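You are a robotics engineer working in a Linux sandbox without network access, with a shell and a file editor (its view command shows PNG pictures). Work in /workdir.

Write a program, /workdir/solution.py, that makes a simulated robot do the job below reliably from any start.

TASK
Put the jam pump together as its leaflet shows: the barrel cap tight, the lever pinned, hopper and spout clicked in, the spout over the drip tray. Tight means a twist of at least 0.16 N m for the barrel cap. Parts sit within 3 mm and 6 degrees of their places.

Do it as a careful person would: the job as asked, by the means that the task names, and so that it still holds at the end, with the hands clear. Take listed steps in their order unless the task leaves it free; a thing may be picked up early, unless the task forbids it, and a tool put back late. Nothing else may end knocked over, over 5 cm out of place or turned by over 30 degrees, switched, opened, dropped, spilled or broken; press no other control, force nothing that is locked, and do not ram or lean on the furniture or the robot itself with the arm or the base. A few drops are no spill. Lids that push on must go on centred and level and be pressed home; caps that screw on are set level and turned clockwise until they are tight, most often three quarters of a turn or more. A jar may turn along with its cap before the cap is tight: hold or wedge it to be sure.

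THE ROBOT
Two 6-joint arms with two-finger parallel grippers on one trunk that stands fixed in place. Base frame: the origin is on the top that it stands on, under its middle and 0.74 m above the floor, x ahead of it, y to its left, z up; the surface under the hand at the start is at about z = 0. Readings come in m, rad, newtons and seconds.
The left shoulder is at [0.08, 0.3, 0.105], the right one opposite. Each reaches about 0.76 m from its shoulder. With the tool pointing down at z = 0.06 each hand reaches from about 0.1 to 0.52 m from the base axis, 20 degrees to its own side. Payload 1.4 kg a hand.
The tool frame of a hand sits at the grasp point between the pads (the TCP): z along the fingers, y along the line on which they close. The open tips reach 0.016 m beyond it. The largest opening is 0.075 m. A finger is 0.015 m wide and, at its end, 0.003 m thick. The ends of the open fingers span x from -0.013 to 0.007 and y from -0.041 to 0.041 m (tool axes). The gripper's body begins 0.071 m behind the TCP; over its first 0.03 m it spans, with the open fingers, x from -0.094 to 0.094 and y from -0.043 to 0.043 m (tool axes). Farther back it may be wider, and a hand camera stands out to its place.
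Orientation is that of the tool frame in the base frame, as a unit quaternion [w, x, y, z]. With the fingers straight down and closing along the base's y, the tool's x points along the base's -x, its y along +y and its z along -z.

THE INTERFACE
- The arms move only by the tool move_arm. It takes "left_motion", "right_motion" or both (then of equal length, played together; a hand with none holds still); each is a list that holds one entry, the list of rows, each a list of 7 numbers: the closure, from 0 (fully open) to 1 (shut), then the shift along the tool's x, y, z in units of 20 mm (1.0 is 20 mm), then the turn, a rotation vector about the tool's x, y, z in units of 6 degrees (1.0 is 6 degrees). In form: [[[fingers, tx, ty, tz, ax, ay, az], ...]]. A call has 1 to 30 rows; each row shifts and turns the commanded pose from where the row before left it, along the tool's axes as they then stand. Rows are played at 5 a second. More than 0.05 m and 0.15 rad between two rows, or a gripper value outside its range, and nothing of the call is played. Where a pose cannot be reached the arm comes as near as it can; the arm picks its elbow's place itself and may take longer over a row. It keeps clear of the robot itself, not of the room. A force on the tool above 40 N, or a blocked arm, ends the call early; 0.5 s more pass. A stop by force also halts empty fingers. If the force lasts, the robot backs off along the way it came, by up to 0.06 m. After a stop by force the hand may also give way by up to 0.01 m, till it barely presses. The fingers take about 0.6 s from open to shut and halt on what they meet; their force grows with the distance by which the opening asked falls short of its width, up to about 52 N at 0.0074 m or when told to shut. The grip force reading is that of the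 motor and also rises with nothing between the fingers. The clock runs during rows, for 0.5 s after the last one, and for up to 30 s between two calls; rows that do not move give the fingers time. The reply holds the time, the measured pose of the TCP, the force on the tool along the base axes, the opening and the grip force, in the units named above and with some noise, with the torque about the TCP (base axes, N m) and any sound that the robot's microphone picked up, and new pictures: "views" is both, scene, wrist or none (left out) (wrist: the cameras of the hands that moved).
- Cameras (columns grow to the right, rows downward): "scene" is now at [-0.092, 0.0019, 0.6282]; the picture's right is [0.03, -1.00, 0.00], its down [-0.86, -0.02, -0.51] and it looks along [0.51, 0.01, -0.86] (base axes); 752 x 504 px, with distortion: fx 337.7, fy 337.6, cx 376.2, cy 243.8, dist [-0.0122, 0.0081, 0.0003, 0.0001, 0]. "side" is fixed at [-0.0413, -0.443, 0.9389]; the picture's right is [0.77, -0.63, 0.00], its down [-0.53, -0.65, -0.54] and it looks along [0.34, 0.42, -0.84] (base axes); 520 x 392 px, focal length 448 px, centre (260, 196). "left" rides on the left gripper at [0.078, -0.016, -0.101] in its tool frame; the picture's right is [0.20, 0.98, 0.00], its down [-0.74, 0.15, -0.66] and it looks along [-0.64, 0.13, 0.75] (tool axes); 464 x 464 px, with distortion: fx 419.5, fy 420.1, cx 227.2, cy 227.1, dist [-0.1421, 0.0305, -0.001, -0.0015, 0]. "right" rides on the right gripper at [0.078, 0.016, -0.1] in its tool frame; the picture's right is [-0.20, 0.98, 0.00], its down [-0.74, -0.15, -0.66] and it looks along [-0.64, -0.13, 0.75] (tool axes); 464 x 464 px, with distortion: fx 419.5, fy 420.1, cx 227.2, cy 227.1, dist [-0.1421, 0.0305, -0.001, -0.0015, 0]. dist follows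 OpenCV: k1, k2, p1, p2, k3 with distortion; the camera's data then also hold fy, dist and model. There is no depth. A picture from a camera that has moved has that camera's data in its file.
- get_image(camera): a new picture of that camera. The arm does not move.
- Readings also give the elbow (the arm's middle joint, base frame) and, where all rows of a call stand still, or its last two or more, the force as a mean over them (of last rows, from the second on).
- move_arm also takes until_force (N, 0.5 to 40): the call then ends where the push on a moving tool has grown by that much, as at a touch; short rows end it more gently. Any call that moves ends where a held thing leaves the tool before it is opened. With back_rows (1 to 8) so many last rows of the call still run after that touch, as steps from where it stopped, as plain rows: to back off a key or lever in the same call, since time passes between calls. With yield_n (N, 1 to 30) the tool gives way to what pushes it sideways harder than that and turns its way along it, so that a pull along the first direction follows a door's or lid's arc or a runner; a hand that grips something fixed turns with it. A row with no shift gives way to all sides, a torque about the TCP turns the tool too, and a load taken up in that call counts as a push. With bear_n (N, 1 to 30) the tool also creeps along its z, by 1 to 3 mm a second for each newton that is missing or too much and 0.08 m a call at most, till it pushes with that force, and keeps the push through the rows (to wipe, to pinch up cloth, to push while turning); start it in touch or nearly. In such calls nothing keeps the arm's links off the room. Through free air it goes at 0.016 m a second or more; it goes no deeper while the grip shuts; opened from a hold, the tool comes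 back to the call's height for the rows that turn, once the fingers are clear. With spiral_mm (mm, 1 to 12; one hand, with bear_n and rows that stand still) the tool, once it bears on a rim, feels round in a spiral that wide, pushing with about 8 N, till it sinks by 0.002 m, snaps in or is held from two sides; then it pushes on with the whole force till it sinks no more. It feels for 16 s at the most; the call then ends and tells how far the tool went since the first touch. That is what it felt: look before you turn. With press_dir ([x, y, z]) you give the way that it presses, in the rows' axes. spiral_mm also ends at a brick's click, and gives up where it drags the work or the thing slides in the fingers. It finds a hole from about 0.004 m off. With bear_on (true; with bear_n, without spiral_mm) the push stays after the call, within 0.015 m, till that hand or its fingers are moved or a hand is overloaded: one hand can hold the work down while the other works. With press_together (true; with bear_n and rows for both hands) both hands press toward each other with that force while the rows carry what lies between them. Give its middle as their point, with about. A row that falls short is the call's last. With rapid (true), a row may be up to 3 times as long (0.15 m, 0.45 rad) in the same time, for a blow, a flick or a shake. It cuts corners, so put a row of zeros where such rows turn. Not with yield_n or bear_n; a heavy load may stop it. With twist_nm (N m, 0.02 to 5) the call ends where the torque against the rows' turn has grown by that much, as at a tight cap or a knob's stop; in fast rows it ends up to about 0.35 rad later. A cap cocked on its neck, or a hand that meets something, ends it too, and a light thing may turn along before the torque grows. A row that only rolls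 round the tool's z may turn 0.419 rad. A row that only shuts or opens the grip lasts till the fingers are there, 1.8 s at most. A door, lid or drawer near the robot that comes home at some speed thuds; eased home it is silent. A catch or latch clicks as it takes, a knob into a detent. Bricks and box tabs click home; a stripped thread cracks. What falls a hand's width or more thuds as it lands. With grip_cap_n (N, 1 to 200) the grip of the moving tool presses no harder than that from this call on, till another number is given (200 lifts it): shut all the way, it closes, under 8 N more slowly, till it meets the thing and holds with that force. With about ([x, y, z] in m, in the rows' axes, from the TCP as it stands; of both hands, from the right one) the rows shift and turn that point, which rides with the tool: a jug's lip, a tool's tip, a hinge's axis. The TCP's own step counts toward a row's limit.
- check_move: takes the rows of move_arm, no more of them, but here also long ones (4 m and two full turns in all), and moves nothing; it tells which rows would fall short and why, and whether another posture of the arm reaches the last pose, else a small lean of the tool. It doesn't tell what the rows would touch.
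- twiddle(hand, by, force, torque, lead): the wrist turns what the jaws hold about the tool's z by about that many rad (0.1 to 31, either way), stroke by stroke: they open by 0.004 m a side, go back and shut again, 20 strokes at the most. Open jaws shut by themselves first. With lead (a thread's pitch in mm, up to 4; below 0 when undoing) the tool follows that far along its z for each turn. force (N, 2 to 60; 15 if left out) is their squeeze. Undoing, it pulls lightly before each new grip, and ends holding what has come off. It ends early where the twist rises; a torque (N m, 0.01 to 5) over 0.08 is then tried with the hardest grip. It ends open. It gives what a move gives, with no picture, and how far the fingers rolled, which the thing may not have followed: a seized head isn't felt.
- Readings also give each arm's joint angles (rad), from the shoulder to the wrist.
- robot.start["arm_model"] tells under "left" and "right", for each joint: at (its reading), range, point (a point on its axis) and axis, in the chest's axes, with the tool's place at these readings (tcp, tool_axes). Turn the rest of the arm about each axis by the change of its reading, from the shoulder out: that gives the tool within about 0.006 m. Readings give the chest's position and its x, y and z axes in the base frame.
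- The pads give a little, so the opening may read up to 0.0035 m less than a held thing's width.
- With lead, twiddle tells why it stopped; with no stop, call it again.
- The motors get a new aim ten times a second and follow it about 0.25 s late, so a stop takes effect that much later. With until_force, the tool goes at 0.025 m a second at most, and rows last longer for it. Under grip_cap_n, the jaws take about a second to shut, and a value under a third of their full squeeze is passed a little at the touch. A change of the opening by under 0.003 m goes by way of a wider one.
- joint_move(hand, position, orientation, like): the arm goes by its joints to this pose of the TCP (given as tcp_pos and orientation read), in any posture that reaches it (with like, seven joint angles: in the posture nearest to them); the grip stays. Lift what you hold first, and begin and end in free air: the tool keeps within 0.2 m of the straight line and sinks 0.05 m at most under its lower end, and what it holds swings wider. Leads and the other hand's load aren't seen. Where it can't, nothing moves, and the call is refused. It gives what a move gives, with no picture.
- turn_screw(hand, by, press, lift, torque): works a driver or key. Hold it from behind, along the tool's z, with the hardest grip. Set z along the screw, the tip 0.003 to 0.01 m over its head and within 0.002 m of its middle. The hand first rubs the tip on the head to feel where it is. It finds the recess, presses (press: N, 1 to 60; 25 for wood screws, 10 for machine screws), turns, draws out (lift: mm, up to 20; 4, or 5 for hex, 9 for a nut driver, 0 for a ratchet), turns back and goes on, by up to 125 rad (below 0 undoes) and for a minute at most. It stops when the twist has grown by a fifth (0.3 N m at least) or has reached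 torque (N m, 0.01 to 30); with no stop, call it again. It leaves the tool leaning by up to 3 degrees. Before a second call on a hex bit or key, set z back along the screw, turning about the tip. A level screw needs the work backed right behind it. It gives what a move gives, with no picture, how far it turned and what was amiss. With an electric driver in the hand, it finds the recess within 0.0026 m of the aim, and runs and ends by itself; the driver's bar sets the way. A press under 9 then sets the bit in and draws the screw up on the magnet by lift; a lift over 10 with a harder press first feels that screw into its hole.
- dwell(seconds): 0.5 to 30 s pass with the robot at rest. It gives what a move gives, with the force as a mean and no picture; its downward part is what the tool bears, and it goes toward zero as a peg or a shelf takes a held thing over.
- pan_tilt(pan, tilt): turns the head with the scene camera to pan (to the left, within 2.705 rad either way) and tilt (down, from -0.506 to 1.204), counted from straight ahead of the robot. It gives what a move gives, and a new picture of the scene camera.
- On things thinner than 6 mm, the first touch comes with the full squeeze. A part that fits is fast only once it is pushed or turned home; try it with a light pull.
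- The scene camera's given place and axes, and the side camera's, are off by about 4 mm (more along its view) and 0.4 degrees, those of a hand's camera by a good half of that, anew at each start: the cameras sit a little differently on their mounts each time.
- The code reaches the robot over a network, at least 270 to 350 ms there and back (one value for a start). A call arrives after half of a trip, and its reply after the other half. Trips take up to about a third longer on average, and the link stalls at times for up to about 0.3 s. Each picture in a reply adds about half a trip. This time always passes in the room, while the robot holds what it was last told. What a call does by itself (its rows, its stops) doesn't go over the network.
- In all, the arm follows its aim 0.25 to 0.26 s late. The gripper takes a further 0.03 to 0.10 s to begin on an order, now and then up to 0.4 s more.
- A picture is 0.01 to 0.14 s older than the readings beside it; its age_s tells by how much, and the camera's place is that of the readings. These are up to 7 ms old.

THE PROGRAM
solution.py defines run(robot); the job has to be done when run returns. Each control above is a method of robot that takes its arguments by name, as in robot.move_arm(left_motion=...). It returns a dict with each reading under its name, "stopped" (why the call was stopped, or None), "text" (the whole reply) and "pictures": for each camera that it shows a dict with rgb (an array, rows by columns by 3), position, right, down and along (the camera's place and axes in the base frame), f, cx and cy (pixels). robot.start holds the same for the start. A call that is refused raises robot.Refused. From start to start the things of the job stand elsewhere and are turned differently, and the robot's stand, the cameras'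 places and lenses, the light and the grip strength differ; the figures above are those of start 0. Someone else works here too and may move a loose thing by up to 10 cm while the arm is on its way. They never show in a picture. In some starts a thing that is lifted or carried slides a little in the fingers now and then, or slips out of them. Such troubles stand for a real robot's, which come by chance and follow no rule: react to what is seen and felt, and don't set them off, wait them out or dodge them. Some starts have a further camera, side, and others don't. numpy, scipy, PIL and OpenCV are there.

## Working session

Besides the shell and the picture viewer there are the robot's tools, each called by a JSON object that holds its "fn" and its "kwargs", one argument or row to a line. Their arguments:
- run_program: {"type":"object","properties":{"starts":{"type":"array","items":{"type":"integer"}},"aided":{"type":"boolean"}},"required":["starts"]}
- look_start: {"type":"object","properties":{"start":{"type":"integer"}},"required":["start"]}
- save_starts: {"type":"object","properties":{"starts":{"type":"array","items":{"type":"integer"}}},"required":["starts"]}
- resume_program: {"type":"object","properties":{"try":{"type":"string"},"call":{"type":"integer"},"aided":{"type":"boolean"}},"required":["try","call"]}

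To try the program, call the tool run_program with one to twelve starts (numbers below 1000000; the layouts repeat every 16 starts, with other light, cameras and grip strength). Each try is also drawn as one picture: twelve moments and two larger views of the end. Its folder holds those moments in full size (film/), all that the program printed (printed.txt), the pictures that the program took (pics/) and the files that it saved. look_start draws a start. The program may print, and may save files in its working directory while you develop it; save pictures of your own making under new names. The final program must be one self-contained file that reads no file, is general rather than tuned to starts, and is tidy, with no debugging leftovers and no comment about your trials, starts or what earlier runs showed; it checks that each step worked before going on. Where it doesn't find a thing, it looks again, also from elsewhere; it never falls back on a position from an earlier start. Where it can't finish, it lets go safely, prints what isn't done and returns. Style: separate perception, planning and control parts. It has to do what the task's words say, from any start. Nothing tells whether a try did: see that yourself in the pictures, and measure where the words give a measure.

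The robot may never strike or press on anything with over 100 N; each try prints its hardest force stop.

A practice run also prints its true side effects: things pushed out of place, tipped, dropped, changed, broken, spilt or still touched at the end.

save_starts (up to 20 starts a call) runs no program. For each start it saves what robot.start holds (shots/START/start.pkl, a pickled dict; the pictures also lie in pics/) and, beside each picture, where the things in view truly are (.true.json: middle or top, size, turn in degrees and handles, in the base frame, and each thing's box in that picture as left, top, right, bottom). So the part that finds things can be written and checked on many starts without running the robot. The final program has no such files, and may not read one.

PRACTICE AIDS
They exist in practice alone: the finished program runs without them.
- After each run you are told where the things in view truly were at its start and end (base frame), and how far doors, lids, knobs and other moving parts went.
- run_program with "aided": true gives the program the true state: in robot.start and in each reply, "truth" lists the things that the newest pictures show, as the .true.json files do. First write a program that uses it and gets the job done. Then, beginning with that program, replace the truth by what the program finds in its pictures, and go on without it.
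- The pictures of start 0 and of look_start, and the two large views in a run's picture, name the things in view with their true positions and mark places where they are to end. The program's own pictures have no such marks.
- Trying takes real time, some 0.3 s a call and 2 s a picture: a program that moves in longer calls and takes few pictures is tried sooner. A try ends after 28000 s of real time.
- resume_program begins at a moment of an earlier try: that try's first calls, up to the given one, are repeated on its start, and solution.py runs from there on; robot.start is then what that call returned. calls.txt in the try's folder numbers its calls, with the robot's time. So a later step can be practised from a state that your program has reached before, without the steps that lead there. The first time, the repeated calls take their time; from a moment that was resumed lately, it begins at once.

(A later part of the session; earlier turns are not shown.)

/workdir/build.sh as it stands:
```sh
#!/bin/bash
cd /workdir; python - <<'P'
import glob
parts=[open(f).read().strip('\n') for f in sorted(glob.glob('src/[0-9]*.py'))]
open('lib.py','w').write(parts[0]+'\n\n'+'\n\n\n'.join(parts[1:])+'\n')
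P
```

```bash
cd /workdir && ls && wc -l src/*.py && cat mk.sh && tail -5 solution.py | cut -c1-300
```

```text
build.sh
dev
lib.py
mk.sh
pics
runs
shots
solution.py
src
src_014
src_019
src_020
src_022
start0
tmp
tools.py
    15 src/00_header.py
   190 src/10_geometry.py
   177 src/20_shapes.py
   176 src/22_parts.py
    90 src/24_body.py
   199 src/30_edges.py
   154 src/32_belief.py
   168 src/34_tracking.py
   354 src/36_finding.py
   181 src/40_room.py
   164 src/42_steps.py
   310 src/44_planner.py
   264 src/50_arms.py
   615 src/60_job.py
  3057 total
#!/bin/bash
# dev build; argument: cfg dict
cd /workdir; ./build.sh; cat lib.py dev/hooks.py dev/main1.py > solution.py; echo "${1:-dict()}" > dev/cfg.txt; python -c "import solution"
        persist(action)
    J._persist=p
    try: J.run(); log('END',[st.name for st in J.to_do],[truemis(st) for st in STEPS])
    except Halt: pass
    except Exception: log(traceback.format_exc()); print('CRASH')
```

```bash
cd /workdir && cat dev/hooks.py && cat dev/main1.py
```

```text
# ---------------------------------------------------------------- dev only
import pickle, os, time, traceback, copy
def wrap(angle): return (angle + math.pi) % (2 * math.pi) - math.pi
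np.set_printoptions(linewidth=200,suppress=True,precision=1)
NAME={'jam pump base':'base','drip tray':'tray','valve ball':'ball','valve cage':'cage','pump piston':'piston','barrel cap':'cap','pump lever':'lever','hinge pin':'pin','filling spout':'spout','jam hopper':'hopper','hopper lid':'lid'}
def truepose(t):
    n=t['name']; yaw=t['yaw']*DEG; off=0
    if n in('jam pump base','drip tray'): yaw+=np.pi/2
    if n=='pump lever': yaw+=np.pi/2; off=(.0715,0,0)
    if n=='hinge pin': yaw+=np.pi/2; off=(0,-.0055,0)
    if n=='filling spout': yaw+=np.pi/2; off=(.0255,0,0)
    if n=='leaflet': yaw+=np.pi/2; off=(-.0965,0,0)
    return flat_pose(*t['centre'][:2],yaw)@pose(off)
class Rec:
    def __init__(s,robot,n=0): s.robot=robot; s.start=robot.start; s.Refused=robot.Refused; s.n=n; s.f=open('rec.pkl','wb'); pickle.dump((0,'start',{},robot.start),s.f); s.truth={}; s.note(robot.start)
    def note(s,r):
        for t in r.get('truth') or []: s.truth[NAME.get(t['name'],t['name'])]=t
    def __getattr__(s,k):
        def f(**a):
            if s.n>DEV.get('most',1150): log('GUARD'); raise Halt
            r=getattr(s.robot,k)(**a); s.n+=1; pickle.dump((s.n,k,a,r),s.f); s.f.flush(); s.note(r); DEV['r']=r
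            extra=[l for l in r['text'].split('\n') if not l.startswith(('t:','left','right','chest','head','pictures'))]
            if extra or r.get('stopped'): log('   TEXT',' | '.join(extra)[:160])
            return r
        return f
DEV={'log':None,'rec':None,'depth':0}
def log(*a):
    if DEV['log'] is None: DEV['log']=open('log.txt','w')
    print('%4d'%(DEV['rec'].n if DEV['rec'] else 0),*a,file=DEV['log'],flush=True)
def desc(tool,base=np.eye(4)):
    R=base[:3,:3].T@tool[:3,:3]; y=R[:,1]; az=math.atan2(-y[0],y[1]); z=rot(-EZ*az)@R[:,2]
    return '%d/%d%s'%(round(az/DEG),round(math.atan2(z[0],-z[2])/DEG),'' if abs(y[2])<.02 else '/%d'%round(math.asin(y[2])/DEG))
def p6(F): v=log6(F); return '%s %s'%(v[:3]*1000,v[3:]/DEG)
def wrapm(cls,name):
    def deco(g):
        orig=getattr(cls,name); setattr(cls,name,lambda s,*a,**k: g(orig,s,*a,**k))
    return deco
def centre(b,name):
    lo,hi=SHAPES[name].bounds; return apply(b.where(name),(-.0255,0,.0205) if name=='spout' else (lo+hi)/2)
def relerr(b,name):
    "belief minus truth of the part's middle, less the same for the base, in base axes"
    T=DEV['rec'].truth if DEV['rec'] else {}
    if name not in T or 'base' not in T or 'base' not in b.parents: return ''
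    e=centre(b,name)-T[name]['centre']; return 'vs truth %s'%(b.where('base')[:3,:3].T@(e-(name!='base')*(centre(b,'base')-T['base']['centre'])*(1,1,0))*1000)
@wrapm(Tracker,'_accept')
def _(o,s,p,name,f,*a):
    b=s.belief; e,c=b.expect(p.camera,name); r=o(s,p,name,f,*a)
    pickle.dump((DEV['rec'].n if DEV['rec'] else 0,p.camera,name,e,f and f.placed,bool(r)),DEV.setdefault('fitfile',None) or DEV.update(fitfile=open('fits.pkl','wb')) or DEV['fitfile']); DEV['fitfile'].flush()
    log('     fit',p.camera[0],name,'OK ' if r else 'BAD',f and 'sup %.2f n %d sur %.1f d %s'%(f.support,f.count,f.surprise,p6(inv(e)@f.placed)),relerr(b,name))
    return r
@wrapm(Arm,'settle')
def _(o,s,tool,point=np.zeros(3),*a,**k):
    n=DEV['rec'].n; o(s,tool,point,*a,**k); log('    settle %d calls'%(DEV['rec'].n-n),(apply(s.tool,point)-apply(tool,point))*1000,'%.2f deg'%(gap(s.tool,tool)[1]/DEG),'sag',(s.lag.mean[:,0]/DEG*10).round(),'play',(s.lag.mean[:,1]/DEG*10).round())
@wrapm(Arm,'bear')
def _(o,s,tool,point,force,*a):
    r=o(s,tool,point,force,*a); B=s.belief.where('base'); log('    bear F%.1f'%np.linalg.norm(force),'at',apply(inv(B)@r,point)*1000,'off',B[:3,:3].T@(apply(r,point)-apply(tool,point))*1000,'rot',B[:3,:3].T@r[:3,:3]@rotvec(inv(tool)@r)/DEG,'Fread',B[:3,:3].T@DEV['r'][s.hand+'_contact_force'],'w %.1f'%(s.width*1000),'Tz %.2f'%DEV['r'][s.hand+'_ft_torque'][2]); return r
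@wrapm(Arm,'shut')
def _(o,s,f,w):
    r=o(s,f,w); log('    shut w %.1f F %.1f'%(s.width*1000,DEV['r'][s.hand+'_grasp_force']),r); return r
@wrapm(Hands,'route')
def _(o,s,h,g):
    t=time.time(); r=o(s,h,g); log('    route',h,r and len(r),'%.1fs'%(time.time()-t)); return r
@wrapm(Job,'_next_move')
def _(o,s,st):
    t=time.time(); m=o(s,st); log('  MOVE',m.step.name,'%.2f'%m.rating,m.hand,m.hand and (desc(m.tool(s.belief.where(m.step.name))),m.grasp[:3,3]*1000),m.rest is not None and (m.rest[:2,3]*1000,round(yaw_of(m.rest)/DEG)),'' if m.carries else 'PINCH' if m.meeting is None else 'MEET '+p6(m.meeting),'%.1fs'%(time.time()-t)); return m
def terr(name,F):
    T=DEV['rec'].truth if DEV['rec'] else {}
    if name not in T: return ''
    lo,hi=SHAPES[name].bounds; return 'err %.0f tilt %.0f/%s'%(np.linalg.norm(apply(F,(lo+hi)/2)-T[name]['centre'])*1000,tilt_of(F)/DEG,T[name].get('tilt'))+('' if name in ROUND_AXIS else ' yaw %.0f'%(wrap(yaw_of(F)-yaw_of(truepose(T[name])))/DEG))
@wrapm(Finder,'_convinces')
def _(o,s,seen):
    r=o(s,seen); log('   sight',seen.name,'%.2f'%seen.score,'YES' if r else 'no ','close' if seen.is_close else 'far',terr(seen.name,seen.frame)); return r
@wrapm(Finder,'scan')
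def _(o,s,p):
    t=time.time(); o(s,p); log('  scan',p.camera,'missing',s.missing,'%.1fs'%(time.time()-t))
@wrapm(Finder,'focus')
def _(o,s):
    r=o(s); log('  focus',r*1000); return r
@wrapm(Finder,'lose')
def _(o,s,n):
    log('  LOSE',n,DEV['rec'].truth.get(n)); o(s,n)
@wrapm(Finder,'shows_ball')
def _(o,s,p):
    r=o(s,p); log('   ball shows',r); return r
@wrapm(Tracker,'misses')
def _(o,s,p,n):
    f=s.fit(p,n); r=o(s,p,n); log('   misses',n,r,f and 'sup %.2f n %d sur %.1f'%(f.support,f.count,f.surprise)); return r
@wrapm(Scout,'inspect')
def _(o,s,st,*a):
    r=o(s,st,*a); log('  INSPECT',st.name,r,np.array(st.misfit(s.belief.local(st.name)))*(1000,1000,1/DEG),truemis(st)); return r
@wrapm(Scout,'_seating')
def _(o,s,p,st,sl):
    r=o(s,p,st,sl); log('   seating',st.name,r is not None and '%.2f'%r,'slant %.2f'%s._slant(st,s.belief.where(p.camera)[:3,3]),np.array(st.misfit(s.belief.local(st.name)))*(1000,1000,1/DEG),relerr(s.belief,st.name)); return r
def truemis(st):
    T=DEV['rec'].truth
    if st.name not in T: return ''
    B=truepose(T['base']); lo,hi=SHAPES[st.name].bounds; t=T[st.name]
    return 'TRUE off %s tilt %s'%((apply(inv(B),t['centre'])-apply(st.home,(lo+hi)/2))*1000,t.get('tilt'))+('' if st.name in ROUND_AXIS else ' yaw %.0f'%(wrap(yaw_of(truepose(t))-yaw_of(B))/DEG))
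_oldinit=Trouble.__init__
def _tinit(s,*a): _oldinit(s,*a); log('TROUBLE',*a)
Trouble.__init__=_tinit
@wrapm(Hands,'push')
def _(o,s,h,*a):
    n=s.belief.held(h); log('   push',n,desc(s.arms[h].tool,s.belief.where('base')),'in hand',p6(s.belief.local(n)),relerr(s.belief,n)); o(s,h,*a)
@wrapm(Hands,'insert')
def _(o,s,h,st):
    r=o(s,h,st); log('   inserted',st.name,'short %.1f'%(r*1000),DEV['rec'].truth.get(st.name,{}).get('foot_top_z')); return r
@wrapm(Arm,'sweep')
def _(o,s,tools,*a,**k):
    y=s.tool; r=o(s,tools,*a,**k); log('    sweep %d rows %.0f deg'%(len(tools),gap(y,s.tool)[1]/DEG),'F',DEV['r'][s.hand+'_contact_force'],'Tz',s.twist,'z %.1f'%(s.tool[2,3]*1000)); return r
def checkpoint(J,tag):
    L=J.link; lens={h:{k:v for k,v in vars(p).items() if k not in('tone','_edge_maps','rgb')} for h,p in J.scout.lenses.items()}
    pickle.dump((DEV['rec'].n,vars(J.belief),{h:(a.aim,a.closure,a.least_width,vars(a.lag)) for h,a in L.arms.items()},[(sh.bounds,F) for sh,F in J.planner.clutter],
                 {k:getattr(J.finder,k) for k in('area','cells','chances','upset')},lens,[st.name for st in J.to_do]),open('ck_%s.pkl'%tag,'wb')); log('CHECKPOINT',tag,'cpu %.0f'%time.process_time())
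def restore(J,ck):
    vars(J.belief).update(ck[1]); vars(J.finder).update(ck[4]); J.to_do=[STEP[n] for n in ck[6]]
    for h,(aim,cl,lw,lag) in ck[2].items(): a=J.link.arms[h]; a.aim,a.closure,a.least_width=aim,cl,lw; vars(a.lag).update(lag)
    for (lo,hi),F in ck[3]: sh=Shape(); sh.box(*np.c_[lo,hi].ravel()*1000); J.planner.clutter.append((sh,F))
    for h,d in ck[5].items(): p=Picture.__new__(Picture); vars(p).update(d); J.scout.lenses[h]=p
@wrapm(Finder,'scan')
def _(o,s,p):
    T=DEV['rec'].truth; b=s.belief
    pickle.dump(dict(n=DEV['rec'].n,cam=p.camera,data=DEV['r']['pictures'][p.camera.split()[0]],blocked=np.packbits(p.blocked),camera=b.where(p.camera),area=s.area,things={n:b.where(n) for n in b.things()},truth=copy.deepcopy(T),missing=s.missing),open('scan_%03d.pkl'%DEV['rec'].n,'wb')); o(s,p)
# ---- injected drops (cfg drops={start:[names]})
import random
@wrapm(Arm,'follow')
def _(o,s,way):
    n=s.belief.held(s.hand); st=int(re.search(r'start(\d+)',os.getcwd())[1]) if 'start' in os.getcwd() else -1
    todo=DEV.setdefault('drops',list(DEV.get('cfg',{}).get('drops',{}).get(st,())))
    if n in todo and s.grips: todo.remove(n); DEV['drop']=random.Random(st*100+len(n)+len(todo)).randint(3,13)
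    try: return o(s,way)
    finally:
        if DEV.pop('drop',None) is not None: todo.append(n)
@wrapm(Arm,'play')
def _(o,s,aims,**k):
    left=DEV.get('drop')
    if left is None: return o(s,aims,**k)
    if left>len(aims): DEV['drop']-=len(aims); return o(s,aims,**k)
    DEV.pop('drop'); part=(list(aims)+[aims[-1]]*3)[:left+2]; steps=s._steps(part)/np.repeat([ROW_SHIFT,ROW_TURN],3); c=float(np.clip(1-(s.width+.012)/.075,0,1))
    rows=[[1.0 if i<left-1 else c,*map(float,x)] for i,x in enumerate(steps)]+[[c]+[0.]*6]*2+[[1.0]+[0.]*6]*4
    s.link.call('move_arm',**{s.hand+'_motion':[rows]}); s.aim=part[-1].copy(); log('  INJECTED DROP',s.belief.held(s.hand),'at',s.tool[:3,3]*1000,'over base',apply(inv(s.belief.where('base')),s.tool[:3,3])*1000)
    return o(s,[s.aim])
class Halt(Exception): pass
def run(robot):
    cfg=DEV['cfg']=eval(open('/workdir/dev/cfg.txt').read()); ck=cfg.get('ck') and pickle.load(open('/workdir/runs/%s/ck_%s.pkl'%cfg['ck'],'rb'))
    rec=DEV['rec']=Rec(robot,ck[0] if ck else 0); DEV['r']=robot.start; J=Job(rec)
    if ck: restore(J,ck); J.scout.wake=lambda:None; J.scout.survey=lambda:True
    persist=J._persist
    def p(action):
        if isinstance(action,functools.partial):
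            name=J.to_do[0].name; checkpoint(J,name)
            if name=='tray':
                for n in J.belief.things(): log('   belief',n,terr(n,J.belief.where(n)))
                log('   clutter',[(tuple((F[:2,3]*1000).round()),tuple((sh.bounds[1]*(2000,2000,1000)).round())) for sh,F in J.planner.clutter].__repr__().replace('np.float64','').replace('.0',''))
            if cfg.get('stop')==name: raise Halt
            if cfg.get('before'): exec(open('/workdir/dev/'+cfg['before']).read(),globals()); before(J,name)
            log('STEP',name)
        persist(action)
    J._persist=p
    try: J.run(); log('END',[st.name for st in J.to_do],[truemis(st) for st in STEPS])
    except Halt: pass
    except Exception: log(traceback.format_exc()); print('CRASH')
```

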